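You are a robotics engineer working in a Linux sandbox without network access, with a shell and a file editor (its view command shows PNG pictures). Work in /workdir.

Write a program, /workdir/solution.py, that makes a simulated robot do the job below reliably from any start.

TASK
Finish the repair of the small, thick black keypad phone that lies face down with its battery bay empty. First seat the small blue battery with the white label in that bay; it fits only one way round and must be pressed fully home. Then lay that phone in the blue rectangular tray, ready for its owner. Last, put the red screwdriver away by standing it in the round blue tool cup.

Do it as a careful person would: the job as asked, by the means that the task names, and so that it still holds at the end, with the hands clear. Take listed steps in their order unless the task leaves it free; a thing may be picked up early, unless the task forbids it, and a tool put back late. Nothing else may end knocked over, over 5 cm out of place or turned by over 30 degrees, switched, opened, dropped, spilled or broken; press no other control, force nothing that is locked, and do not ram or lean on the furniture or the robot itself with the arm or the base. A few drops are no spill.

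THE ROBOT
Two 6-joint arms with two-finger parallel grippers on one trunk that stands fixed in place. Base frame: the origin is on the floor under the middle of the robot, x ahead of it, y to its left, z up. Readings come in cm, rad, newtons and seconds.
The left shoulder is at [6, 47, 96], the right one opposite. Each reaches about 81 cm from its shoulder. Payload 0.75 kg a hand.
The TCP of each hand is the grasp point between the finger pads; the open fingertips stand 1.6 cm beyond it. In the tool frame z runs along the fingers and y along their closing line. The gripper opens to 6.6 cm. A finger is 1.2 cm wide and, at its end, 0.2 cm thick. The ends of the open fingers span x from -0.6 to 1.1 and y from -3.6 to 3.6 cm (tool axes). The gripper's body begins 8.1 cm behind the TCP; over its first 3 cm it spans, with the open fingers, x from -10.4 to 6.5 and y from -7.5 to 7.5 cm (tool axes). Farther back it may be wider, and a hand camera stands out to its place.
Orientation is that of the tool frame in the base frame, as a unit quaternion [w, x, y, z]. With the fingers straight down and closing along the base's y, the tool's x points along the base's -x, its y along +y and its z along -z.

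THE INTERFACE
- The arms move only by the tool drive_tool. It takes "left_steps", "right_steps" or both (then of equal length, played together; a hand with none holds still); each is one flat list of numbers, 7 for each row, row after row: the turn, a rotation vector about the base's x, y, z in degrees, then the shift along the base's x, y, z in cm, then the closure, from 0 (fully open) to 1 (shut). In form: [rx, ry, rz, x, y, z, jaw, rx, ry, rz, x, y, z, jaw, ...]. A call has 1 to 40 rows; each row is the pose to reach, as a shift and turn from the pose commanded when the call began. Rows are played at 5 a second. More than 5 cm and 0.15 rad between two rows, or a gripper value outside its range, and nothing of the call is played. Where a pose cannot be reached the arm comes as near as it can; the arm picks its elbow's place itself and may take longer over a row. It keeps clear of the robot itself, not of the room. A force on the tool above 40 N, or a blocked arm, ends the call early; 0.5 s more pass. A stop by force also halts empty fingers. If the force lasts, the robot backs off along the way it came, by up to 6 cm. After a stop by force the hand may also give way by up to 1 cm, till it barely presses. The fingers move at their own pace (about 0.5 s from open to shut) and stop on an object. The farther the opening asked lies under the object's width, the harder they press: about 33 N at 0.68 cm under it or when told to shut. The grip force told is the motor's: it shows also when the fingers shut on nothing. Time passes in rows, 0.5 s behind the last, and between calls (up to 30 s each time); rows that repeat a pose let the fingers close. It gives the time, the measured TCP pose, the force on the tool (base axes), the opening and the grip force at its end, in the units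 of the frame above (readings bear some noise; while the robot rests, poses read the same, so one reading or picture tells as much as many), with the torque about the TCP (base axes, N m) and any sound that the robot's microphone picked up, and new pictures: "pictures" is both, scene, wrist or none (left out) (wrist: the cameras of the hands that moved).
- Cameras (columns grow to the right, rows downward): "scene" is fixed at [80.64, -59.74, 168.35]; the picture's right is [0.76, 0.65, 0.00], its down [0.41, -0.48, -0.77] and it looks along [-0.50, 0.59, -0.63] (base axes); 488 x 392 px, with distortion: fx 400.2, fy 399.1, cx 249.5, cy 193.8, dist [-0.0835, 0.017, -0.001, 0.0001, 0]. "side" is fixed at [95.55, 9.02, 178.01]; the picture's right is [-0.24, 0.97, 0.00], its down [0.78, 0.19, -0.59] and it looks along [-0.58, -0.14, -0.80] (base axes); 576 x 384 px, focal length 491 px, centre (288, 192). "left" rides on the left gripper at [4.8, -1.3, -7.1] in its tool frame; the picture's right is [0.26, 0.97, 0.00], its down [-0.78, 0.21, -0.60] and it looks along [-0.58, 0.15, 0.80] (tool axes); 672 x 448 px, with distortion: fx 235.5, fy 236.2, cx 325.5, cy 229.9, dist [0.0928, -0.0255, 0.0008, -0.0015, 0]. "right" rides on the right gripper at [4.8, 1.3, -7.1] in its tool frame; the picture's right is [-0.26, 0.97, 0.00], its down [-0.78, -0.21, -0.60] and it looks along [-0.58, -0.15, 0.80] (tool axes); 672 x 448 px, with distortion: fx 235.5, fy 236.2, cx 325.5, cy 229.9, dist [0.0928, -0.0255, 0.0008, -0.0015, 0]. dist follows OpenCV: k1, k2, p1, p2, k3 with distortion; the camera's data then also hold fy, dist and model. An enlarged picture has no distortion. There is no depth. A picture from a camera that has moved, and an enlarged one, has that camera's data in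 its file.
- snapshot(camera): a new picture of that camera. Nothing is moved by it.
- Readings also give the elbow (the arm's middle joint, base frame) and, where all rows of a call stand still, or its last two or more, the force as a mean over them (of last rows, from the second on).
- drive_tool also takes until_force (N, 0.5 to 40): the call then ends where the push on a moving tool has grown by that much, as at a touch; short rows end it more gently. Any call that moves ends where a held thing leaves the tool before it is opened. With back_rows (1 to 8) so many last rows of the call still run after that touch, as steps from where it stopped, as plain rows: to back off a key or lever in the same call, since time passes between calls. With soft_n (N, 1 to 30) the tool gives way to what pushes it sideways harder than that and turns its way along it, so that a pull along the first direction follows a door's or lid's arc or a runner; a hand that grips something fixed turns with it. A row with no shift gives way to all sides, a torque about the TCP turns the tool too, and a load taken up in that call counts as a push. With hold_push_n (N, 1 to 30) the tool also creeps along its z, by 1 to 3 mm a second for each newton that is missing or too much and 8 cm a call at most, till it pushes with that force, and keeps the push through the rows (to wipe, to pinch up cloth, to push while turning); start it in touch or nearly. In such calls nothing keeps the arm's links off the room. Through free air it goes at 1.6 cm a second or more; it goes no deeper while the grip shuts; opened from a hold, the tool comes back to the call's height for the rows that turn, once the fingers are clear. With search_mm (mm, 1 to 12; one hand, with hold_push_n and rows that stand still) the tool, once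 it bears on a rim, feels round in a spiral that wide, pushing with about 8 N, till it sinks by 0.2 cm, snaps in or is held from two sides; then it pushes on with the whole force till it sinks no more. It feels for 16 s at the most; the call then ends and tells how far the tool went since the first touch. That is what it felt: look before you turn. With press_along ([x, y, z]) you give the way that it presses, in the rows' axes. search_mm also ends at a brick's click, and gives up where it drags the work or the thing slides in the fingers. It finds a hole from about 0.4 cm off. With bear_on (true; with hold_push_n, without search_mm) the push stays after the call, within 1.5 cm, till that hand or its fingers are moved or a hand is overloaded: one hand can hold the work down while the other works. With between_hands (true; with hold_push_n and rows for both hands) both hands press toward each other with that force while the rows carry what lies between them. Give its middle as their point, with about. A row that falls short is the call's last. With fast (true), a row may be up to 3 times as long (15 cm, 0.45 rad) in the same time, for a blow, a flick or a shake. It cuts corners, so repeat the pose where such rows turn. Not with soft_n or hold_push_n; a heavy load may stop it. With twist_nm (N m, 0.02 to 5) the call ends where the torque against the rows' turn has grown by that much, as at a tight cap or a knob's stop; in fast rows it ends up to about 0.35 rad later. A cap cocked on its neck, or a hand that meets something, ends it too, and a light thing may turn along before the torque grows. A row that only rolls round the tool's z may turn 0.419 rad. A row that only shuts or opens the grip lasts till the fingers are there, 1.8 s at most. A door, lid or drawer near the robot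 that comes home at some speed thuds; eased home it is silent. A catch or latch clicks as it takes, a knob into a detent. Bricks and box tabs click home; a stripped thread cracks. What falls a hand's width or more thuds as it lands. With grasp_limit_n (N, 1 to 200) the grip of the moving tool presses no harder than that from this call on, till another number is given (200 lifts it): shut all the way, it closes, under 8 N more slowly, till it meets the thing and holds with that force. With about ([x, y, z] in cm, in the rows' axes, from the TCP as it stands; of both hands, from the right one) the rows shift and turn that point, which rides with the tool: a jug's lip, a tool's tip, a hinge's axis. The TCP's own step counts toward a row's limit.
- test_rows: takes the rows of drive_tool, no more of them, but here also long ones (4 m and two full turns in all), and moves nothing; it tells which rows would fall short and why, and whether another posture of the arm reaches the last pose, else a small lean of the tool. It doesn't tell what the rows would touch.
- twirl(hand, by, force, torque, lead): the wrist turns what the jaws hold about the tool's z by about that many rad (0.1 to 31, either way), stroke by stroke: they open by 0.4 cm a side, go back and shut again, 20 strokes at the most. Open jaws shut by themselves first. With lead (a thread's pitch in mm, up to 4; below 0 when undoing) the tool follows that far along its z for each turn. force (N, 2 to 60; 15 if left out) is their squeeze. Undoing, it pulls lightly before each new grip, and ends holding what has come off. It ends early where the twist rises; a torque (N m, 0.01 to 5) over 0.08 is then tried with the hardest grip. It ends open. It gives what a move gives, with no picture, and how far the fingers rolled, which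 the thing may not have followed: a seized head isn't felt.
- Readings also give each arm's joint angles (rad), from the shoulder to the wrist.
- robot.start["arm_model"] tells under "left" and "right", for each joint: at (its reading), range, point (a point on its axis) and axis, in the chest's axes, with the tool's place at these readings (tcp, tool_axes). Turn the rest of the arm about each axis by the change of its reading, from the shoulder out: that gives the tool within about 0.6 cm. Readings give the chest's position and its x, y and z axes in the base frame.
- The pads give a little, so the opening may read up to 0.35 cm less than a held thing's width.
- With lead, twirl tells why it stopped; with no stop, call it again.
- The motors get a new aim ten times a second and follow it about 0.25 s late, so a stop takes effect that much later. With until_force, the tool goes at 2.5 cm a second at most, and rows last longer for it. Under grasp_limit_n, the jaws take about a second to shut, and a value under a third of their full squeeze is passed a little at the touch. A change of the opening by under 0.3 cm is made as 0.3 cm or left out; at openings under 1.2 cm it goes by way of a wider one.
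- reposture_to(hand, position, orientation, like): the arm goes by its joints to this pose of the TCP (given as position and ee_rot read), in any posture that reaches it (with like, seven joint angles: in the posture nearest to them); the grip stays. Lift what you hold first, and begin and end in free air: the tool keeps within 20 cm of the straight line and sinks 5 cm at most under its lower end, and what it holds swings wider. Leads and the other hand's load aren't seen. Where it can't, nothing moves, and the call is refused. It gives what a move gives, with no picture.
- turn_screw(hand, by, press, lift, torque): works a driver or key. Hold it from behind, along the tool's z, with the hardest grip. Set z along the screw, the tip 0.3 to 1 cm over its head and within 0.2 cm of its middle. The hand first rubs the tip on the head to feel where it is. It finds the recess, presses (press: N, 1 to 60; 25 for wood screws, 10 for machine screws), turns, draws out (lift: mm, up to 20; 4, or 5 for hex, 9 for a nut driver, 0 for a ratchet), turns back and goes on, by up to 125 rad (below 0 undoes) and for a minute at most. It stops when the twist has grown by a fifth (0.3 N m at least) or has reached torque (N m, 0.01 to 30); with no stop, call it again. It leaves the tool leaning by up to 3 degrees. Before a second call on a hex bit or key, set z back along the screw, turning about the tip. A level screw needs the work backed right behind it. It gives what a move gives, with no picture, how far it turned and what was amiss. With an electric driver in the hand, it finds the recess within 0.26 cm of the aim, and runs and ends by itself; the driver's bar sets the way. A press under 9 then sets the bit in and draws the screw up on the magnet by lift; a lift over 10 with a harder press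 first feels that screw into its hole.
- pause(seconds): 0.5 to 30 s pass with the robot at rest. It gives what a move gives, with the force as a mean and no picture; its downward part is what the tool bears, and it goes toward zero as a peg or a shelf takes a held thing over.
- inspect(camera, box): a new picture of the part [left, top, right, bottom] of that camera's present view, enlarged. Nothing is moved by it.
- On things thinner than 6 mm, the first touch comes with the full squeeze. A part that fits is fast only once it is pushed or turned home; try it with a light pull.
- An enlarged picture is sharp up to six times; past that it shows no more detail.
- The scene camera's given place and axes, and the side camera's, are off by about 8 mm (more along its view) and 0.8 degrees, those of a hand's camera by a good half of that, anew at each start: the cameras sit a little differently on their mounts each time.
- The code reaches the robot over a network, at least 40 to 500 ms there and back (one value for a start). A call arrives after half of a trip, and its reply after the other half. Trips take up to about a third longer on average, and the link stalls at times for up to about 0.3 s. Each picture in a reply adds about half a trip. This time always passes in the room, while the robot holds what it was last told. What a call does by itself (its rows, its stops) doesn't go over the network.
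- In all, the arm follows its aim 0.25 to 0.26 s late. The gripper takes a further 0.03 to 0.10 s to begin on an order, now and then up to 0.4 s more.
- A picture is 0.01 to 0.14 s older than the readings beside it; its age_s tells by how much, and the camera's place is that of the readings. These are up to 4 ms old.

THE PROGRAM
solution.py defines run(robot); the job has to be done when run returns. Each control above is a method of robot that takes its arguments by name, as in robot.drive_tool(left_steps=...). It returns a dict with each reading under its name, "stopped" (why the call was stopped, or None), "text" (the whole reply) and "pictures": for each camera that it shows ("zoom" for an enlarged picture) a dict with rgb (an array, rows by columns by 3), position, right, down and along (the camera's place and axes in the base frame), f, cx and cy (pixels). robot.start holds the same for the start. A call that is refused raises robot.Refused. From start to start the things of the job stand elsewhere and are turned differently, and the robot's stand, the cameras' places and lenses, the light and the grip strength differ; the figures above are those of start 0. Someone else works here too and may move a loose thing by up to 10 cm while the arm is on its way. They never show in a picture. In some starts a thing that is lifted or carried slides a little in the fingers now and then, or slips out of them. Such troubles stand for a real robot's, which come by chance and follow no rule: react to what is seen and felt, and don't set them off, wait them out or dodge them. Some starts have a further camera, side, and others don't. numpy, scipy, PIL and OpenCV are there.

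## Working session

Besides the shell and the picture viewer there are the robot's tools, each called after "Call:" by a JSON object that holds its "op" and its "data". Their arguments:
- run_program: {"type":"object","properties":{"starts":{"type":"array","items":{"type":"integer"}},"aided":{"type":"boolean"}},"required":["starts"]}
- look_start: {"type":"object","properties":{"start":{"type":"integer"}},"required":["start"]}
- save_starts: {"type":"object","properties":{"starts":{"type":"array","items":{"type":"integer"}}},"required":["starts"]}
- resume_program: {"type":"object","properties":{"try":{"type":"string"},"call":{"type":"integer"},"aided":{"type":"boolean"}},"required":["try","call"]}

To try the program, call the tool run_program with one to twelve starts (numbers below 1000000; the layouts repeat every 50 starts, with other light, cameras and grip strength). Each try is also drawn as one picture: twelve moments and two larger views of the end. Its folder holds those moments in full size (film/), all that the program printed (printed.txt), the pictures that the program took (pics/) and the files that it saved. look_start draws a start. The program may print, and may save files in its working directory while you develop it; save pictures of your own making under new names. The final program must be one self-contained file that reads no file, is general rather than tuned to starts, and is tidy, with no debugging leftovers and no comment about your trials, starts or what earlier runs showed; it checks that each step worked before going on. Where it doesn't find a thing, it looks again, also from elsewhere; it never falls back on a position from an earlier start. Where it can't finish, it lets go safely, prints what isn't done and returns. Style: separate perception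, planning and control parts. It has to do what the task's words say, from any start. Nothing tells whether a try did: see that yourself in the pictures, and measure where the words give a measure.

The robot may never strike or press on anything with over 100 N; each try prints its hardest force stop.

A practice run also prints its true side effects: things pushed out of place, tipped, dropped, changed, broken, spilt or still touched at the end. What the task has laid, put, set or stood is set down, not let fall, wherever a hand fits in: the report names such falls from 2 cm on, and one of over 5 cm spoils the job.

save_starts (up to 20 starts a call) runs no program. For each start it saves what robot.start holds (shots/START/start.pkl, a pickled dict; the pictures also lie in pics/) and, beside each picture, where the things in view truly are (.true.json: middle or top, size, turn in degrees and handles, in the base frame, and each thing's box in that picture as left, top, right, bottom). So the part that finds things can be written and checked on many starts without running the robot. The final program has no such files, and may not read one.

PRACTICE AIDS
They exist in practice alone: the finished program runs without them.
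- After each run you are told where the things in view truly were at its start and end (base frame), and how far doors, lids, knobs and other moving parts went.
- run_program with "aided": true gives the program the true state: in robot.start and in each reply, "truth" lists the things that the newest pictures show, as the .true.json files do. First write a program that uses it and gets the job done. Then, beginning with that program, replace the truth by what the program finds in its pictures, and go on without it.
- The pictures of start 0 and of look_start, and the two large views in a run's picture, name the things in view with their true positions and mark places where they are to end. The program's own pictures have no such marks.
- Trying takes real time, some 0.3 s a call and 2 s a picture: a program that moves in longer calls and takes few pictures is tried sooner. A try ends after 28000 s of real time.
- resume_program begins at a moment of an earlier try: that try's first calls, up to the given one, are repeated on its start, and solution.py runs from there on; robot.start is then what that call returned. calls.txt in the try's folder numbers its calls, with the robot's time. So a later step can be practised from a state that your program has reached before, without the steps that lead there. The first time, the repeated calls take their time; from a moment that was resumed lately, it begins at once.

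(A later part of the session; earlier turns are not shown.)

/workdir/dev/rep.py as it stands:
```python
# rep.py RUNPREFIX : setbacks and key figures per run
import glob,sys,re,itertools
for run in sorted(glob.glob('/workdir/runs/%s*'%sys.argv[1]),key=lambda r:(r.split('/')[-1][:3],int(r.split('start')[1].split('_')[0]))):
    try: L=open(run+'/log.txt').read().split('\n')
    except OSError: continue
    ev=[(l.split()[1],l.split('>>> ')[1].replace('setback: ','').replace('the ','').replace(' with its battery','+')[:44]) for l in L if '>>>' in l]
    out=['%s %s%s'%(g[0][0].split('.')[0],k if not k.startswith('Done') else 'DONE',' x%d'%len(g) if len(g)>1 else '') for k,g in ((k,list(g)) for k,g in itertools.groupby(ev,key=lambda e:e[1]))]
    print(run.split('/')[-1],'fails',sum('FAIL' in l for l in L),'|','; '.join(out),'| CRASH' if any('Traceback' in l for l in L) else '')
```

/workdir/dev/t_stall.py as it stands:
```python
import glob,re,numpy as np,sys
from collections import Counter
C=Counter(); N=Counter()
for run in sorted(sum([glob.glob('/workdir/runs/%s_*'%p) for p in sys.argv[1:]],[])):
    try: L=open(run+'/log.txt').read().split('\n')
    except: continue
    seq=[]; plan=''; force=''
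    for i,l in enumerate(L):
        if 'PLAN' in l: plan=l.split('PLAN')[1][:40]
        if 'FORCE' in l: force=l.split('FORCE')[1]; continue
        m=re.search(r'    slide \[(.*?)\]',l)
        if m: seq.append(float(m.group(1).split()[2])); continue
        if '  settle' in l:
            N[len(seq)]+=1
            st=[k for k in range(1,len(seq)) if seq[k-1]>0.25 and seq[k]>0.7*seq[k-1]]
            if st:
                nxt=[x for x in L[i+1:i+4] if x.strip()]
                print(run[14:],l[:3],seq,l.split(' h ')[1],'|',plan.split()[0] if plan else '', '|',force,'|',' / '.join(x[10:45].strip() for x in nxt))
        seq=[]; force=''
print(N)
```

Call:
{"op": "run_program", "data": {"starts": [172,173,174,175,176,177,178,179,180,181,182,183], "aided": false}}

```text
start 172: the program ran to its end; ended at 346 s after 206 calls; force stops 0; side effects: none; picture: runs/032_start172/film.png
truly, at the start (base frame, cm): keypad phone middle [45.1, -8.4, 90.7], turned 158.0 degrees; blue parts tray middle [37.1, 17.4, 91.7], turned -42.0 degrees; red screwdriver middle [46.2, 3.6, 90.5], turned 62.0 degrees; blue tool cup middle [64.2, 3.6, 94.3], turned 2.0 degrees; swivel cap middle [51.3, 0.9, 90.6], turned to -0.0 degrees (shut 0.0, open 360.0); blue battery middle [49.0, -23.0, 90.3], turned -90.0 degrees
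truly, at the end (base frame, cm): keypad phone middle [37.1, 17.3, 91.1], turned -43.0 degrees; blue parts tray middle [37.1, 17.4, 91.7], turned -42.0 degrees; red screwdriver middle [64.5, 3.4, 94.9], turned -16.0 degrees; blue tool cup middle [64.2, 3.6, 94.3], turned 2.0 degrees; blue battery middle [36.0, 16.2, 91.5], turned -43.0 degrees; silver middle frame middle [59.6, 26.2, 90.3], turned -2.0 degrees
truly, parts that move: swivel cap turns from 0 (shut) to 360 (open) degrees: -0 at the start, -0 to -0 on the way, -0 at the end; swivel cap turns from 0 (shut) to 360 (open) degrees: -0 at the start, -0 to -0 on the way, -0 at the end; swivel cap turns from 0 (shut) to 360 (open) degrees: 0 at the start, 0 to 0 on the way, 0 at the end; tweezers leg turns from 0 (shut) to 3 (open) degrees: 3 at the start, 3 to 3 on the way, 3 at the end; power button slides from 0 (shut) to 1 (open) mm: -0 at the start, -0 to -0 on the way, -0 at the end; right board screw turns from 0 (shut) to 1080 (open) degrees: 0 at the start, 0 to 0 on the way, 0 at the end; left board screw turns from 0 (shut) to 1080 (open) degrees: 0 at the start, 0 to 0 on the way, 0 at the end; swivel cap turns from 0 (shut) to 360 (open) degrees: -0.6 at the start, -0.6 to -0.6 on the way, -0.6 at the end
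Done: the battery is home, the phone lies in the tray and the screwdriver stands in the cup.

start 173: the program ran to its end; ended at 244 s after 147 calls; force stops 0; side effects: none; picture: runs/032_start173/film.png
truly, at the start (base frame, cm): keypad phone middle [37.1, 2.4, 90.7], turned 6.0 degrees; blue parts tray middle [33.0, 30.8, 91.7], turned -115.0 degrees; red screwdriver middle [50.1, 11.6, 90.5], turned -74.0 degrees; blue tool cup middle [53.9, 20.6, 94.3], turned -84.0 degrees; swivel cap middle [44.6, 10.0, 90.6], turned to -0.0 degrees (shut 0.0, open 360.0); silver middle frame middle [54.6, 36.2, 90.3], turned -2.0 degrees; torch box lid middle [67.6, -41.6, 95.3], turned to -0.0 degrees (shut 0.0, open 105.0); old screen middle [61.1, -31.5, 90.1], turned -91.0 degrees; white glue tube middle [62.0, -31.1, 91.4], turned -78.0 degrees; head torch middle [67.5, -41.8, 92.3], turned -84.0 degrees; blue battery middle [44.0, -13.0, 90.3], turned -90.0 degrees
truly, at the end (base frame, cm): keypad phone middle [33.1, 30.9, 91.1], turned -115.0 degrees; blue parts tray middle [33.0, 30.8, 91.7], turned -115.0 degrees; red screwdriver middle [54.1, 18.5, 95.8], turned -5.0 degrees; blue tool cup middle [53.9, 20.6, 94.3], turned -84.0 degrees; blue battery middle [31.7, 31.6, 91.5], turned -117.0 degrees; silver middle frame middle [54.6, 36.2, 90.3], turned -2.0 degrees; swivel cap middle [55.0, 16.8, 101.3], turned to -0.9 degrees (shut 0.0, open 360.0); old screen middle [61.1, -31.5, 90.1], turned -91.0 degrees; white glue tube middle [62.0, -31.1, 91.4], turned -78.0 degrees
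truly, parts that move: swivel cap turns from 0 (shut) to 360 (open) degrees: -0 at the start, -0.9 to -0 on the way, -0.9 at the end; torch box lid turns from 0 (shut) to 105 (open) degrees: -0 at the start, -0 to -0 on the way, -0 at the end; power button slides from 0 (shut) to 1 (open) mm: -0 at the start, -0 to -0 on the way, -0 at the end; left board screw turns from 0 (shut) to 1080 (open) degrees: 0 at the start, 0 to 0 on the way, 0 at the end; swivel cap turns from 0 (shut) to 360 (open) degrees: -0 at the start, -0 to -0 on the way, -0 at the end; swivel cap turns from 0 (shut) to 360 (open) degrees: 0 at the start, 0 to 0 on the way, 0 at the end; tweezers leg turns from 0 (shut) to 3 (open) degrees: 3 at the start, 3 to 3 on the way, 3 at the end; swivel cap turns from 0 (shut) to 360 (open) degrees: -0.8 at the start, -0.8 to -0.8 on the way, -0.8 at the end
Done: the battery is home, the phone lies in the tray and the screwdriver stands in the cup.

start 174: the program ran to its end; ended at 375 s after 206 calls; force stops 0; side effects: none; picture: runs/032_start174/film.png
truly, at the start (base frame, cm): keypad phone middle [41.6, -7.1, 90.7], turned -172.0 degrees; blue parts tray middle [39.5, 29.0, 91.7], turned -82.0 degrees; red screwdriver middle [31.8, 2.9, 90.5], turned 49.0 degrees; blue tool cup middle [52.6, 10.0, 94.3], turned -178.0 degrees; swivel cap middle [36.2, -0.8, 90.6], turned to -0.0 degrees (shut 0.0, open 360.0); blue battery middle [44.0, -18.0, 90.3], turned -90.0 degrees; old screen middle [61.1, -36.5, 90.1], turned -91.0 degrees; white glue tube middle [62.0, -36.1, 91.4], turned -78.0 degrees; torch box lid middle [67.6, -46.6, 95.3], turned to -0.0 degrees (shut 0.0, open 105.0); silver middle frame middle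 [54.6, 31.2, 90.3], turned -2.0 degrees; head torch middle [67.5, -46.8, 92.3], turned -84.0 degrees; plum 6.5 inch screen guard middle [60.0, -26.4, 90.0], turned -77.0 degrees; clear torch box middle [67.6, -46.7, 92.3], turned -84.0 degrees
truly, at the end (base frame, cm): keypad phone middle [39.4, 28.9, 91.1], turned -82.0 degrees; blue parts tray middle [39.5, 29.0, 91.7], turned -82.0 degrees; red screwdriver middle [50.8, 8.9, 95.8], turned 93.0 degrees; blue tool cup middle [52.6, 10.0, 94.3], turned -178.0 degrees; blue battery middle [37.9, 28.7, 91.5], turned -82.0 degrees; silver middle frame middle [54.6, 31.2, 90.3], turned -2.0 degrees; swivel cap middle [49.5, 7.6, 101.2], turned to -6.0 degrees (shut 0.0, open 360.0); old screen middle [61.1, -36.5, 90.1], turned -91.0 degrees; white glue tube middle [62.0, -36.1, 91.4], turned -78.0 degrees
truly, parts that move: swivel cap turns from 0 (shut) to 360 (open) degrees: -0 at the start, -6 to -0 on the way, -6 at the end; torch box lid turns from 0 (shut) to 105 (open) degrees: -0 at the start, -0 to -0 on the way, -0 at the end; swivel cap turns from 0 (shut) to 360 (open) degrees: -0 at the start, -0 to -0 on the way, -0 at the end; swivel cap turns from 0 (shut) to 360 (open) degrees: 0 at the start, 0 to 0 on the way, 0 at the end; tweezers leg turns from 0 (shut) to 3 (open) degrees: 3 at the start, 3 to 3 on the way, 3 at the end; power button slides from 0 (shut) to 1 (open) mm: -0 at the start, -0 to -0 on the way, -0 at the end; left board screw turns from 0 (shut) to 1080 (open) degrees: 0 at the start, 0 to 0 on the way, 0 at the end; swivel cap turns from 0 (shut) to 360 (open) degrees: 0.8 at the start, 0.8 to 0.8 on the way, 0.8 at the end
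Done: the battery is home, the phone lies in the tray and the screwdriver stands in the cup.

start 175: the program ran to its end; ended at 319 s after 195 calls; force stops 0; side effects: none; picture: runs/032_start175/film.png
truly, at the start (base frame, cm): keypad phone middle [35.5, -10.8, 90.7], turned 107.0 degrees; blue parts tray middle [32.3, 10.0, 91.7], turned 68.0 degrees; red screwdriver middle [44.2, 3.0, 90.5], turned 167.0 degrees; blue tool cup middle [54.2, 3.1, 94.3], turned 161.0 degrees; blue battery middle [44.0, -28.0, 90.3], turned -90.0 degrees; phone battery middle [59.2, -17.1, 90.7], turned -36.0 degrees; opened phone middle [59.9, -16.1, 90.8], turned -36.0 degrees; swivel cap middle [45.5, 8.6, 90.6], turned to -0.0 degrees (shut 0.0, open 360.0); red work mat top [61.3, -27.3, 90.3], turned -90.0 degrees; silver middle frame middle [54.6, 21.2, 90.3], turned -2.0 degrees
truly, at the end (base frame, cm): keypad phone middle [32.3, 10.0, 91.1], turned 68.0 degrees; blue parts tray middle [32.3, 10.0, 91.7], turned 68.0 degrees; red screwdriver middle [54.3, 3.0, 94.9], turned 116.0 degrees; blue tool cup middle [54.2, 3.1, 94.3], turned 161.0 degrees; blue battery middle [33.7, 9.4, 91.5], turned 68.0 degrees; plum 6.5 inch screen guard middle [60.0, -36.4, 90.0], turned -77.0 degrees; silver middle frame middle [54.6, 21.2, 90.3], turned -2.0 degrees; old screen middle [61.0, -46.5, 90.1], turned -91.0 degrees; white glue tube middle [62.0, -46.2, 91.4], turned -78.0 degrees
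truly, parts that move: swivel cap turns from 0 (shut) to 360 (open) degrees: -0 at the start, -0 to -0 on the way, -0 at the end; swivel cap turns from 0 (shut) to 360 (open) degrees: -0 at the start, -0 to -0 on the way, -0 at the end; swivel cap turns from 0 (shut) to 360 (open) degrees: 0 at the start, 0 to 0 on the way, 0 at the end; tweezers leg turns from 0 (shut) to 3 (open) degrees: 3 at the start, 3 to 3 on the way, 3 at the end; power button slides from 0 (shut) to 1 (open) mm: -0 at the start, -0 to -0 on the way, -0 at the end; swivel cap turns from 0 (shut) to 360 (open) degrees: 0.4 at the start, 0.4 to 0.4 on the way, 0.4 at the end; swivel cap turns from 0 (shut) to 360 (open) degrees: 0.5 at the start, 0.5 to 0.5 on the way, 0.5 at the end; swivel cap turns from 0 (shut) to 360 (open) degrees: 1.2 at the start, 1.2 to 1.2 on the way, 1.2 at the end
Done: the battery is home, the phone lies in the tray and the screwdriver stands in the cup.

start 176: the program ran to its end; ended at 276 s after 175 calls; force stops 0; side effects: none; picture: runs/032_start176/film.png
truly, at the start (base frame, cm): keypad phone middle [37.6, -8.3, 90.7], turned -49.0 degrees; blue parts tray middle [43.0, 24.2, 91.7], turned -162.0 degrees; red screwdriver middle [40.4, 5.8, 90.5], turned -70.0 degrees; blue tool cup middle [61.1, 7.5, 94.3], turned -90.0 degrees; swivel cap middle [35.0, 3.8, 90.6], turned to -0.0 degrees (shut 0.0, open 360.0); blue battery middle [44.0, -18.0, 90.3], turned -90.0 degrees; phone battery middle [59.2, -7.1, 90.7], turned -36.0 degrees; opened phone middle [59.9, -6.1, 90.8], turned -36.0 degrees; red work mat top [61.3, -17.3, 90.3], turned -90.0 degrees; silver middle frame middle [54.6, 31.2, 90.3], turned -2.0 degrees
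truly, at the end (base frame, cm): keypad phone middle [42.9, 24.2, 91.1], turned 18.0 degrees; blue parts tray middle [43.0, 24.2, 91.7], turned -162.0 degrees; red screwdriver middle [62.2, 5.1, 96.0], turned 31.0 degrees; blue tool cup middle [61.1, 7.5, 94.3], turned -90.0 degrees; blue battery middle [43.4, 22.7, 91.5], turned 18.0 degrees; silver middle frame middle [54.6, 31.2, 90.3], turned -2.0 degrees; old screen middle [61.1, -36.5, 90.1], turned -91.0 degrees; white glue tube middle [62.0, -36.1, 91.4], turned -78.0 degrees; plum 6.5 inch screen guard middle [60.0, -26.4, 90.0], turned -77.0 degrees
truly, parts that move: swivel cap turns from 0 (shut) to 360 (open) degrees: -0 at the start, -0 to -0 on the way, -0 at the end; swivel cap turns from 0 (shut) to 360 (open) degrees: -0 at the start, -0 to -0 on the way, -0 at the end; swivel cap turns from 0 (shut) to 360 (open) degrees: 0 at the start, 0 to 0 on the way, 0 at the end; tweezers leg turns from 0 (shut) to 3 (open) degrees: 3 at the start, 3 to 3 on the way, 3 at the end; power button slides from 0 (shut) to 1 (open) mm: -0 at the start, -0 to -0 on the way, -0 at the end; right board screw turns from 0 (shut) to 1080 (open) degrees: 0 at the start, 0 to 0 on the way, 0 at the end; swivel cap turns from 0 (shut) to 360 (open) degrees: 0.6 at the start, 0.6 to 0.6 on the way, 0.6 at the end; swivel cap turns from 0 (shut) to 360 (open) degrees: 0.8 at the start, 0.8 to 0.8 on the way, 0.8 at the end
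Done: the battery is home, the phone lies in the tray and the screwdriver stands in the cup.

start 177: the program ran to its end; ended at 318 s after 177 calls; force stops 0; side effects: none; picture: runs/032_start177/film.png
truly, at the start (base frame, cm): keypad phone middle [40.1, 5.9, 90.7], turned 89.0 degrees; blue parts tray middle [36.8, 24.1, 91.7], turned -17.0 degrees; red screwdriver middle [41.1, 12.1, 90.5], turned 96.0 degrees; blue tool cup middle [57.7, 17.5, 94.3], turned 4.0 degrees; swivel cap middle [46.9, 12.7, 90.6], turned to -0.0 degrees (shut 0.0, open 360.0); silver middle frame middle [59.6, 36.2, 90.3], turned -2.0 degrees
truly, at the end (base frame, cm): keypad phone middle [36.7, 24.1, 91.1], turned -17.0 degrees; blue parts tray middle [36.8, 24.1, 91.7], turned -17.0 degrees; red screwdriver middle [56.0, 16.2, 95.8], turned 150.0 degrees; blue tool cup middle [57.7, 17.5, 94.3], turned 4.0 degrees; blue battery middle [36.3, 22.6, 91.5], turned -16.0 degrees; swivel cap middle [54.3, 15.4, 101.3], turned to 2.1 degrees (shut 0.0, open 360.0); silver middle frame middle [59.6, 36.2, 90.3], turned -2.0 degrees
truly, parts that move: swivel cap turns from 0 (shut) to 360 (open) degrees: -0 at the start, -0.8 to 2.1 on the way, 2.1 at the end; power button slides from 0 (shut) to 1 (open) mm: -0 at the start, -0 to -0 on the way, -0 at the end; swivel cap turns from 0 (shut) to 360 (open) degrees: -0 at the start, -0.5 to -0 on the way, -0.5 at the end; tweezers leg turns from 0 (shut) to 3 (open) degrees: 3 at the start, 3 to 3 on the way, 3 at the end; swivel cap turns from 0 (shut) to 360 (open) degrees: 0 at the start, 0 to 0 on the way, 0 at the end; swivel cap turns from 0 (shut) to 360 (open) degrees: -0.8 at the start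, -0.8 to -0.8 on the way, -0.8 at the end; swivel cap turns from 0 (shut) to 360 (open) degrees: -0.8 at the start, -0.8 to -0.8 on the way, -0.8 at the end; swivel cap turns from 0 (shut) to 360 (open) degrees: -0.8 at the start, -0.8 to -0.8 on the way, -0.8 at the end
Done: the battery is home, the phone lies in the tray and the screwdriver stands in the cup.

start 178: the program ran to its end; ended at 231 s after 149 calls; force stops 0; side effects: none; picture: runs/032_start178/film.png
truly, at the start (base frame, cm): keypad phone middle [29.9, -4.5, 90.7], turned -112.0 degrees; blue parts tray middle [45.7, 14.3, 91.7], turned 95.0 degrees; red screwdriver middle [31.1, 9.0, 90.5], turned 25.0 degrees; blue tool cup middle [59.6, 8.1, 94.3], turned 88.0 degrees; swivel cap middle [33.6, 3.8, 90.6], turned to -0.0 degrees (shut 0.0, open 360.0); blue battery middle [44.0, -18.0, 90.3], turned -90.0 degrees; old screen middle [61.1, -36.5, 90.1], turned -91.0 degrees; white glue tube middle [62.0, -36.1, 91.4], turned -78.0 degrees; torch box lid middle [67.6, -46.6, 95.3], turned to -0.0 degrees (shut 0.0, open 105.0); head torch middle [67.5, -46.8, 92.3], turned -84.0 degrees; silver middle frame middle [54.6, 31.2, 90.3], turned -2.0 degrees; plum 6.5 inch screen guard middle [60.0, -26.4, 90.0], turned -77.0 degrees; clear torch box middle [67.6, -46.7, 92.3], turned -84.0 degrees
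truly, at the end (base frame, cm): keypad phone middle [45.7, 14.2, 91.1], turned -85.0 degrees; blue parts tray middle [45.7, 14.3, 91.7], turned 95.0 degrees; red screwdriver middle [61.8, 7.6, 95.8], turned 48.0 degrees; blue tool cup middle [59.6, 8.1, 94.3], turned 88.0 degrees; silver middle frame middle [54.6, 31.2, 90.3], turned -2.0 degrees; blue battery middle [44.2, 14.1, 91.5], turned -85.0 degrees; old screen middle [61.1, -36.5, 90.1], turned -91.0 degrees; white glue tube middle [62.0, -36.1, 91.4], turned -78.0 degrees; plum 6.5 inch screen guard middle [60.0, -26.4, 90.0], turned -77.0 degrees
truly, parts that move: swivel cap turns from 0 (shut) to 360 (open) degrees: -0 at the start, -0 to -0 on the way, -0 at the end; torch box lid turns from 0 (shut) to 105 (open) degrees: -0 at the start, -0 to -0 on the way, -0 at the end; power button slides from 0 (shut) to 1 (open) mm: -0 at the start, -0 to -0 on the way, -0 at the end; left board screw turns from 0 (shut) to 1080 (open) degrees: 0 at the start, 0 to 0 on the way, 0 at the end; swivel cap turns from 0 (shut) to 360 (open) degrees: -0 at the start, -2.5 to -0 on the way, -2.5 at the end; tweezers leg turns from 0 (shut) to 3 (open) degrees: 3 at the start, 3 to 3 on the way, 3 at the end; swivel cap turns from 0 (shut) to 360 (open) degrees: 0 at the start, 0 to 0 on the way, 0 at the end; swivel cap turns from 0 (shut) to 360 (open) degrees: -2.5 at the start, -2.5 to -2.5 on the way, -2.5 at the end
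Done: the battery is home, the phone lies in the tray and the screwdriver stands in the cup.

start 179: the program ran to its end; ended at 291 s after 179 calls; force stops 0; side effects: none; picture: runs/032_start179/film.png
truly, at the start (base frame, cm): keypad phone middle [36.4, 0.3, 90.7], turned -116.0 degrees; blue parts tray middle [43.9, 33.6, 91.7], turned -178.0 degrees; red screwdriver middle [48.7, 20.4, 90.5], turned 135.0 degrees; blue tool cup middle [61.1, 12.5, 94.3], turned -90.0 degrees; swivel cap middle [52.8, 24.5, 90.6], turned to -0.0 degrees (shut 0.0, open 360.0); silver middle frame middle [54.6, 36.2, 90.3], turned -2.0 degrees; torch box lid middle [67.6, -41.6, 95.3], turned to -0.0 degrees (shut 0.0, open 105.0); old screen middle [61.1, -31.5, 90.1], turned -91.0 degrees; white glue tube middle [62.0, -31.1, 91.4], turned -78.0 degrees; head torch middle [67.5, -41.8, 92.3], turned -84.0 degrees; blue battery middle [44.0, -13.0, 90.3], turned -90.0 degrees
truly, at the end (base frame, cm): keypad phone middle [44.0, 33.6, 91.1], turned 2.0 degrees; blue parts tray middle [43.9, 33.6, 91.7], turned -178.0 degrees; red screwdriver middle [63.5, 12.0, 95.9], turned 86.0 degrees; blue tool cup middle [61.1, 12.5, 94.3], turned -90.0 degrees; blue battery middle [44.0, 32.0, 91.5], turned 0.0 degrees; silver middle frame middle [54.6, 36.2, 90.3], turned -2.0 degrees; old screen middle [61.1, -31.5, 90.1], turned -91.0 degrees; white glue tube middle [62.0, -31.1, 91.4], turned -78.0 degrees
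truly, parts that move: swivel cap turns from 0 (shut) to 360 (open) degrees: -0 at the start, -0 to -0 on the way, -0 at the end; torch box lid turns from 0 (shut) to 105 (open) degrees: -0 at the start, -0 to -0 on the way, -0 at the end; swivel cap turns from 0 (shut) to 360 (open) degrees: -0 at the start, -0 to -0 on the way, -0 at the end; swivel cap turns from 0 (shut) to 360 (open) degrees: 0 at the start, 0 to 0 on the way, 0 at the end; tweezers leg turns from 0 (shut) to 3 (open) degrees: 3 at the start, 3 to 3 on the way, 3 at the end; right board screw turns from 0 (shut) to 1080 (open) degrees: 0 at the start, 0 to 0 on the way, 0 at the end; power button slides from 0 (shut) to 1 (open) mm: -0 at the start, -0 to -0 on the way, -0 at the end; left board screw turns from 0 (shut) to 1080 (open) degrees: 0 at the start, 0 to 0 on the way, 0 at the end
Done: the battery is home, the phone lies in the tray and the screwdriver stands in the cup.

start 180: the program ran to its end; ended at 299 s after 179 calls; force stops 0; side effects: none; picture: runs/032_start180/film.png
truly, at the start (base frame, cm): keypad phone middle [34.3, -6.7, 90.7], turned -87.0 degrees; blue parts tray middle [37.9, 24.4, 91.7], turned 78.0 degrees; red screwdriver middle [46.7, 9.6, 90.5], turned 144.0 degrees; blue tool cup middle [61.1, 7.5, 94.3], turned -90.0 degrees; blue battery middle [44.0, -18.0, 90.3], turned -90.0 degrees; swivel cap middle [50.1, 14.2, 90.6], turned to -0.0 degrees (shut 0.0, open 360.0); silver middle frame middle [54.6, 31.2, 90.3], turned -2.0 degrees; phone battery middle [59.2, -7.1, 90.7], turned -36.0 degrees; opened phone middle [59.9, -6.1, 90.8], turned -36.0 degrees; red work mat top [61.3, -17.3, 90.3], turned -90.0 degrees
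truly, at the end (base frame, cm): keypad phone middle [37.8, 24.4, 91.1], turned -102.0 degrees; blue parts tray middle [37.9, 24.4, 91.7], turned 78.0 degrees; red screwdriver middle [63.5, 7.6, 95.9], turned 94.0 degrees; blue tool cup middle [61.1, 7.5, 94.3], turned -90.0 degrees; blue battery middle [36.3, 24.7, 91.5], turned -99.0 degrees; silver middle frame middle [54.6, 31.2, 90.3], turned -2.0 degrees; old screen middle [61.1, -36.5, 90.1], turned -91.0 degrees; white glue tube middle [62.0, -36.2, 91.4], turned -78.0 degrees; plum 6.5 inch screen guard middle [60.0, -26.4, 90.0], turned -77.0 degrees
truly, parts that move: swivel cap turns from 0 (shut) to 360 (open) degrees: -0 at the start, -0 to -0 on the way, -0 at the end; swivel cap turns from 0 (shut) to 360 (open) degrees: -0 at the start, -0 to 2.5 on the way, 2.5 at the end; swivel cap turns from 0 (shut) to 360 (open) degrees: 0 at the start, 0 to 0 on the way, 0 at the end; tweezers leg turns from 0 (shut) to 3 (open) degrees: 3 at the start, 3 to 3 on the way, 3 at the end; right board screw turns from 0 (shut) to 1080 (open) degrees: 0 at the start, 0 to 0 on the way, 0 at the end; power button slides from 0 (shut) to 1 (open) mm: -0 at the start, -0 to -0 on the way, -0 at the end; swivel cap turns from 0 (shut) to 360 (open) degrees: 2.9 at the start, 2.9 to 2.9 on the way, 2.9 at the end; swivel cap turns from 0 (shut) to 360 (open) degrees: 2.9 at the start, 2.9 to 2.9 on the way, 2.9 at the end
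Done: the battery is home, the phone lies in the tray and the screwdriver stands in the cup.

start 181: the program ran to its end; ended at 471 s after 252 calls; force stops 0; side effects: none; picture: runs/032_start181/film.png
truly, at the start (base frame, cm): keypad phone middle [35.6, -0.1, 90.7], turned 66.0 degrees; blue parts tray middle [42.1, 15.4, 91.7], turned 178.0 degrees; red screwdriver middle [54.2, 7.2, 90.5], turned -83.0 degrees; blue tool cup middle [66.1, 7.5, 94.3], turned -90.0 degrees; swivel cap middle [48.4, 6.4, 90.6], turned to -0.0 degrees (shut 0.0, open 360.0); blue battery middle [49.0, -18.0, 90.3], turned -90.0 degrees
truly, at the end (base frame, cm): keypad phone middle [42.2, 15.4, 91.1], turned -1.0 degrees; blue parts tray middle [42.1, 15.4, 91.7], turned 178.0 degrees; red screwdriver middle [64.5, 8.9, 95.8], turned 85.0 degrees; blue tool cup middle [66.0, 7.6, 94.3], turned -90.0 degrees; blue battery middle [42.2, 13.8, 91.5], turned -1.0 degrees; silver middle frame middle [59.6, 31.2, 90.3], turned -2.0 degrees
truly, parts that move: swivel cap turns from 0 (shut) to 360 (open) degrees: -0 at the start, -0 to -0 on the way, -0 at the end; power button slides from 0 (shut) to 1 (open) mm: -0 at the start, -0 to -0 on the way, -0 at the end; left board screw turns from 0 (shut) to 1080 (open) degrees: 0 at the start, 0 to 0 on the way, 0 at the end; right board screw turns from 0 (shut) to 1080 (open) degrees: 0 at the start, 0 to 0 on the way, 0 at the end; SIM tray slides from 0 (shut) to 22 (open) mm: 0 at the start, 0 to 0 on the way, 0 at the end; swivel cap turns from 0 (shut) to 360 (open) degrees: -0 at the start, -0 to -0 on the way, -0 at the end; tweezers leg turns from 0 (shut) to 3 (open) degrees: 3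 at the start, 3 to 3 on the way, 3 at the end; swivel cap turns from 0 (shut) to 360 (open) degrees: 0 at the start, 0 to 0 on the way, 0 at the end
Done: the battery is home, the phone lies in the tray and the screwdriver stands in the cup.

start 182: the program ran to its end; ended at 286 s after 185 calls; force stops 0; side effects: none; picture: runs/032_start182/film.png
truly, at the start (base frame, cm): keypad phone middle [43.0, -4.7, 90.7], turned -41.0 degrees; blue parts tray middle [48.6, 15.5, 91.7], turned -9.0 degrees; red screwdriver middle [39.6, 15.5, 90.5], turned -10.0 degrees; blue tool cup middle [60.3, 11.3, 94.3], turned 100.0 degrees; swivel cap middle [38.6, 9.8, 90.6], turned to -0.0 degrees (shut 0.0, open 360.0); blue battery middle [49.0, -18.0, 90.3], turned -90.0 degrees
truly, at the end (base frame, cm): keypad phone middle [48.6, 15.4, 91.1], turned -9.0 degrees; blue parts tray middle [48.6, 15.5, 91.7], turned -9.0 degrees; red screwdriver middle [60.4, 10.6, 94.9], turned 32.0 degrees; blue tool cup middle [60.3, 11.3, 94.3], turned 100.0 degrees; blue battery middle [48.4, 13.9, 91.5], turned -8.0 degrees; silver middle frame middle [59.6, 31.2, 90.3], turned -2.0 degrees
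truly, parts that move: swivel cap turns from 0 (shut) to 360 (open) degrees: -0 at the start, -0 to -0 on the way, -0 at the end; swivel cap turns from 0 (shut) to 360 (open) degrees: -0 at the start, -0 to -0 on the way, -0 at the end; swivel cap turns from 0 (shut) to 360 (open) degrees: 0 at the start, 0 to 0 on the way, 0 at the end; tweezers leg turns from 0 (shut) to 3 (open) degrees: 3 at the start, 3 to 3 on the way, 3 at the end; power button slides from 0 (shut) to 1 (open) mm: -0 at the start, -0 to -0 on the way, -0 at the end; swivel cap turns from 0 (shut) to 360 (open) degrees: 2.1 at the start, 2.1 to 2.1 on the way, 2.1 at the end; swivel cap turns from 0 (shut) to 360 (open) degrees: 2.1 at the start, 2.1 to 2.1 on the way, 2.1 at the end; swivel cap turns from 0 (shut) to 360 (open) degrees: 2.1 at the start, 2.1 to 2.1 on the way, 2.1 at the end
Done: the battery is home, the phone lies in the tray and the screwdriver stands in the cup.

start 183: the program ran to its end; ended at 335 s after 198 calls; force stops 0; side effects: none; picture: runs/032_start183/film.png
truly, at the start (base frame, cm): keypad phone middle [34.9, -9.6, 90.7], turned -74.0 degrees; blue parts tray middle [32.4, 18.9, 91.7], turned -109.0 degrees; red screwdriver middle [38.8, -0.5, 90.5], turned 73.0 degrees; blue tool cup middle [54.1, 12.7, 94.3], turned -2.0 degrees; swivel cap middle [44.3, -2.2, 90.6], turned to -0.0 degrees (shut 0.0, open 360.0); blue battery middle [44.0, -23.0, 90.3], turned -90.0 degrees; silver middle frame middle [54.6, 26.2, 90.3], turned -2.0 degrees; phone battery middle [59.2, -12.1, 90.7], turned -36.0 degrees; opened phone middle [59.9, -11.1, 90.8], turned -36.0 degrees; red work mat top [61.3, -22.3, 90.3], turned -90.0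 degrees
truly, at the end (base frame, cm): keypad phone middle [32.4, 18.9, 91.1], turned -109.0 degrees; blue parts tray middle [32.4, 18.9, 91.7], turned -109.0 degrees; red screwdriver middle [52.4, 11.4, 95.8], turned 130.0 degrees; blue tool cup middle [54.1, 12.7, 94.3], turned -2.0 degrees; blue battery middle [30.9, 19.4, 91.5], turned -109.0 degrees; silver middle frame middle [54.6, 26.2, 90.3], turned -2.0 degrees; swivel cap middle [51.1, 10.2, 101.3], turned to -0.1 degrees (shut 0.0, open 360.0); old screen middle [61.0, -41.5, 90.1], turned -91.0 degrees; plum 6.5 inch screen guard middle [60.0, -31.4, 90.0], turned -77.0 degrees; white glue tube middle [62.0, -41.2, 91.4], turned -78.0 degrees
truly, parts that move: swivel cap turns from 0 (shut) to 360 (open) degrees: -0 at the start, -0.1 to -0 on the way, -0.1 at the end; power button slides from 0 (shut) to 1 (open) mm: -0 at the start, -0 to -0 on the way, -0 at the end; swivel cap turns from 0 (shut) to 360 (open) degrees: -0 at the start, -1.4 to -0 on the way, -1.4 at the end; swivel cap turns from 0 (shut) to 360 (open) degrees: 0 at the start, 0 to 0 on the way, 0 at the end; tweezers leg turns from 0 (shut) to 3 (open) degrees: 3 at the start, 3 to 3 on the way, 3 at the end; swivel cap turns from 0 (shut) to 360 (open) degrees: -1.4 at the start, -1.4 to -1.4 on the way, -1.4 at the end; swivel cap turns from 0 (shut) to 360 (open) degrees: -1.4 at the start, -1.4 to -1.4 on the way, -1.4 at the end; swivel cap turns from 0 (shut) to 360 (open) degrees: -1.4 at the start, -1.4 to -1.4 on the way, -1.4 at the end
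Done: the battery is home, the phone lies in the tray and the screwdriver stands in the cup.
```

```bash
cd /workdir/dev; python rep.py 032; python t_stall.py 032 | cut -c1-200; for r in ../runs/03[012]_*; do echo -n "$(basename $r) "; grep -E "BAY|PRESS" $r/log.txt | cut -c12- | tr -s ' ' | tr '\n' '|' | cut -c1-220; echo; done
```

```text
032_start172 fails 1 | 345 DONE 
032_start173 fails 0 | 243 DONE 
032_start174 fails 2 | 90 battery slipped out of fingers; 372 DONE 
032_start175 fails 1 | 25 phone has moved; 241 screwdriver slipped out of fingers; 318 DONE 
032_start176 fails 0 | 276 DONE 
032_start177 fails 1 | 317 DONE 
032_start178 fails 4 | 230 DONE 
032_start179 fails 0 | 290 DONE 
032_start180 fails 1 | 298 DONE 
032_start181 fails 6 | 33 no grip brings battery there; 75 phone slipped out of fingers; 354 screwdriver slipped out of fingers; 469 DONE 
032_start182 fails 5 | 285 DONE 
032_start183 fails 2 | 334 DONE 
032_start172 197 [0.57, 0.66, 0.63] 1.47 | screwdriver |  | LET GO / slide [ 0.07  0.18 -1.62] 1.5 / slide [ 0.14 -0.15 -0.25] 0.5
032_start176  74 [0.31, 0.23, 0.11, -0.03] 1.44 | battery |  | v025_held sup 1.00 seen 0.83 delta / v026_Phone doubt 0.3 sup 0.99 seen / lean right [-0.4   1.6   1.37] d
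032_start180  87 [0.29, 0.25, 0.07] 1.93 | battery |  | HEARD  snap / FORCE right [5.9, 9.7, 14.8] / PRESS 8 True h 1.53
032_start180 154 [0.22, 0.29, 0.21, 0.21] 0.09 | screwdriver |  | GRIP 0.7 / slide [-0.11  0.   -0.92] 1.0 / slide [ 0.16  0.01 -0.25] 0.6
032_start183 153 [0.53, 0.52] 0.61 | screwdriver |  | LET GO / slide [-0.14  0.04 -1.41] 1.4 / slide [-0.05 -0.04  0.02] 0.4
Counter({1: 88, 0: 80, 2: 63, 4: 48, 3: 23})
030_start151 BAY True [0.02 0. 0.11 0.39 0.54 0.1 ]|PRESS 8 True h 1.42|BAY True [ 0.01 -0.02 -0.02 0.41 0.62 0.09]|

030_start152 BAY True [ 0. -0.02 0.17 -0.34 0.73 0.36]|PRESS 8 True h 1.43|BAY True [ 0. -0.03 0.06 -0.4 0.77 0.35]|

030_start153 BAY True [0.05 0.03 0.09 0.37 0.16 0.67]|PRESS 8 True h 1.40|BAY True [ 0.02 0.03 -0.02 0.38 0.22 0.67]|

030_start154 BAY True [ 0.02 -0.01 0.15 -0.12 0.7 0.2 ]|PRESS 8 True h 1.47|BAY True [ 0.01 -0.03 0.04 -0.14 0.81 0.23]|

030_start155 BAY True [0. 0.01 0.14 0. 0.46 0.13]|PRESS 8 True h 1.40|BAY True [ 0.02 0.04 0.02 -0.1 0.48 0.16]|

030_start156 BAY True [-0.05 -0.12 0.11 0.17 -0.09 2.57]|PRESS 8 True h 1.46|BAY True [-0. -0.11 -0.01 0.19 -0.22 2.63]|

030_start157 BAY True [ 0. -0. 0.12 0.26 0.67 0.01]|PRESS 8 True h 1.41|BAY True [ 0.01 -0.02 -0. 0.26 0.66 0.01]|

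030_start158 BAY True [ 0. -0.01 0.11 0.22 0.45 -0.09]|PRESS 8 True h 1.46|BAY True [ 0.02 -0.01 0. 0.22 0.6 -0.06]|

030_start159 BAY True [ 0.02 -0.01 0.12 -0.1 0.27 -0.15]|PRESS 8 True h 1.41|BAY True [ 0.01 0.01 -0. -0.1 0.22 -0.17]|

030_start160 BAY True [ 0.02 -0.05 0.15 -0.03 0.47 0.26]|PRESS 8 True h 1.44|BAY True [ 0. -0.02 0.03 -0. 0.72 0.27]|

030_start161 BAY True [-0.01 -0.02 0.12 0.2 0.44 0.09]|PRESS 8 True h 1.40|BAY True [ 0.01 -0.01 -0.01 0.2 0.46 0.03]|

030_start162 BAY True [ 0.02 -0.02 0.15 -0.13 0.91 0.19]|PRESS 8 True h 1.53|BAY True [ 0.01 -0.03 0.03 -0.17 0.9 0.2 ]|

031_start156 BAY True [-0.05 -0.11 0.11 0.17 -0.19 -2.69]|PRESS 8 True h 1.49|BAY True [-0. -0.11 -0.01 0.22 -0.18 -2.65]|

031_start157 BAY True [-0.01 -0.02 0.12 0.29 0.57 -0. ]|PRESS 8 True h 1.47|BAY True [ 0.01 -0.02 0.01 0.27 0.67 0.01]|

031_start163 BAY True [ 0.02 -0.04 0.15 -0.21 0.37 -0.06]|PRESS 8 True h 1.42|BAY True [ 0.01 -0.01 0.03 -0.22 0.41 -0.08]|

031_start164 BAY True [-0. -0.02 0.13 0.27 0.82 -0.34]|PRESS 8 True h 1.44|BAY True [ 0.02 -0.02 0.02 0.2 0.96 -0.36]|

031_start165 BAY True [0.04 0.02 0.1 0.45 0.48 0.06]|PRESS 8 True h 1.41|BAY True [ 0.02 -0.01 -0.01 0.44 0.6 0.06]|

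031_start166 BAY True [ 0.01 -0. 0.13 0.12 0.55 -0.05]|PRESS 8 True h 1.43|BAY True [ 0.01 -0.02 0.02 0.13 0.65 -0.05]|

031_start167 BAY True [ 0.03 -0. 0.11 0.51 0.41 0.04]|PRESS 8 True h 1.48|BAY True [ 0.01 -0.02 -0.01 0.48 0.51 0.04]|

031_start168 BAY True [ 0.01 -0. 0.17 -0.43 0.72 0.01]|PRESS 8 True h 1.47|BAY True [ 0.01 -0.03 0.07 -0.42 0.83 0. ]|

031_start169 BAY True [-0. -0. 0.15 0.26 0.6 0.22]|PRESS 8 True h 1.43|BAY True [ 0.01 -0.02 0.01 0.21 0.73 0.22]|

031_start170 BAY True [ 0.03 0. 0.11 -0.02 0.28 -0.26]|PRESS 8 True h 1.45|BAY True [ 0.01 0.02 -0.02 0.03 0.36 -0.22]|

031_start171 BAY True [ 0.04 0.02 0.13 -0.14 0.29 -0.09]|PRESS 8 True h 1.40|BAY True [ 0.02 0.02 0.02 -0.19 0.27 -0.12]|

031_start172 BAY True [ 0.01 -0.04 0.19 -0.45 0.82 0.22]|PRESS 8 True h 1.48|BAY True [ 0.01 -0.01 0.06 -0.5 0.51 0.19]|

032_start172 BAY True [ 0.04 0. 0.15 -0.47 0.21 0.55]|PRESS 8 True h 1.51|BAY True [ 0.01 0.02 0.03 -0.51 0.25 0.52]|

032_start173 BAY True [-0.05 -0.06 0.11 0.23 -0.28 -1.87]|PRESS 8 True h 1.45|BAY True [-0.01 -0.07 -0. 0.33 -0.53 -1.89]|

032_start174 BAY True [-0. -0.14 0.11 0.41 -0.95 0.05]|PRESS 8 True h 1.49|BAY True [-0.02 -0.1 0.01 0.47 -1.06 0.02]|

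032_start175 BAY True [ 0.01 -0.05 0.11 0.53 0.46 0.18]|PRESS 8 True h 1.44|BAY True [ 0.02 -0.01 -0. 0.56 0.44 0.18]|

032_start176 BAY True [-0.01 -0.02 0.17 -0.57 0.74 0.01]|PRESS 8 True h 1.46|BAY True [ 0.01 -0.03 0.06 -0.6 0.84 -0.01]|

032_start177 BAY True [-0.02 0.01 0.12 0.08 0.25 0.88]|PRESS 8 True h 1.45|BAY True [0.02 0.03 0. 0.07 0.32 0.87]|

032_start178 BAY True [-0.03 0.02 0.14 -0.39 0.09 -0.1 ]|PRESS 8 True h 1.45|BAY True [ 0.01 0.01 0.03 -0.36 0.14 -0.08]|

032_start179 BAY True [-0.03 -0.12 0.09 0.23 -0.69 0.19]|PRESS 8 True h 1.35|BAY True [-0.01 -0.09 -0.02 0.23 -0.66 -2.12]|

032_start180 BAY True [ 0.01 -0.06 0.17 -0.28 0.94 3.13]|PRESS 8 True h 1.53|BAY True [ 0.01 -0.03 0.05 -0.13 0.94 3.22]|

032_start181 BAY True [ 0.01 -0.01 0.1 0.23 0.3 -0.1 ]|PRESS 8 True h 1.41|BAY True [ 0.03 0.02 -0.02 0.27 0.25 -0.1 ]|

032_start182 BAY True [-0. -0.02 0.1 0.5 0.61 0.09]|PRESS 8 True h 1.35|BAY True [ 0.02 -0.02 -0.01 0.46 0.85 0.12]|

032_start183 BAY True [0.02 0.02 0.12 0.05 0.21 0.44]|PRESS 8 True h 1.46|BAY True [ 0.01 0.02 -0. 0.01 0.31 0.47]|
```

```bash
cd /workdir; cp -r src dev/bak/src_032
```

```text
(no output)
```

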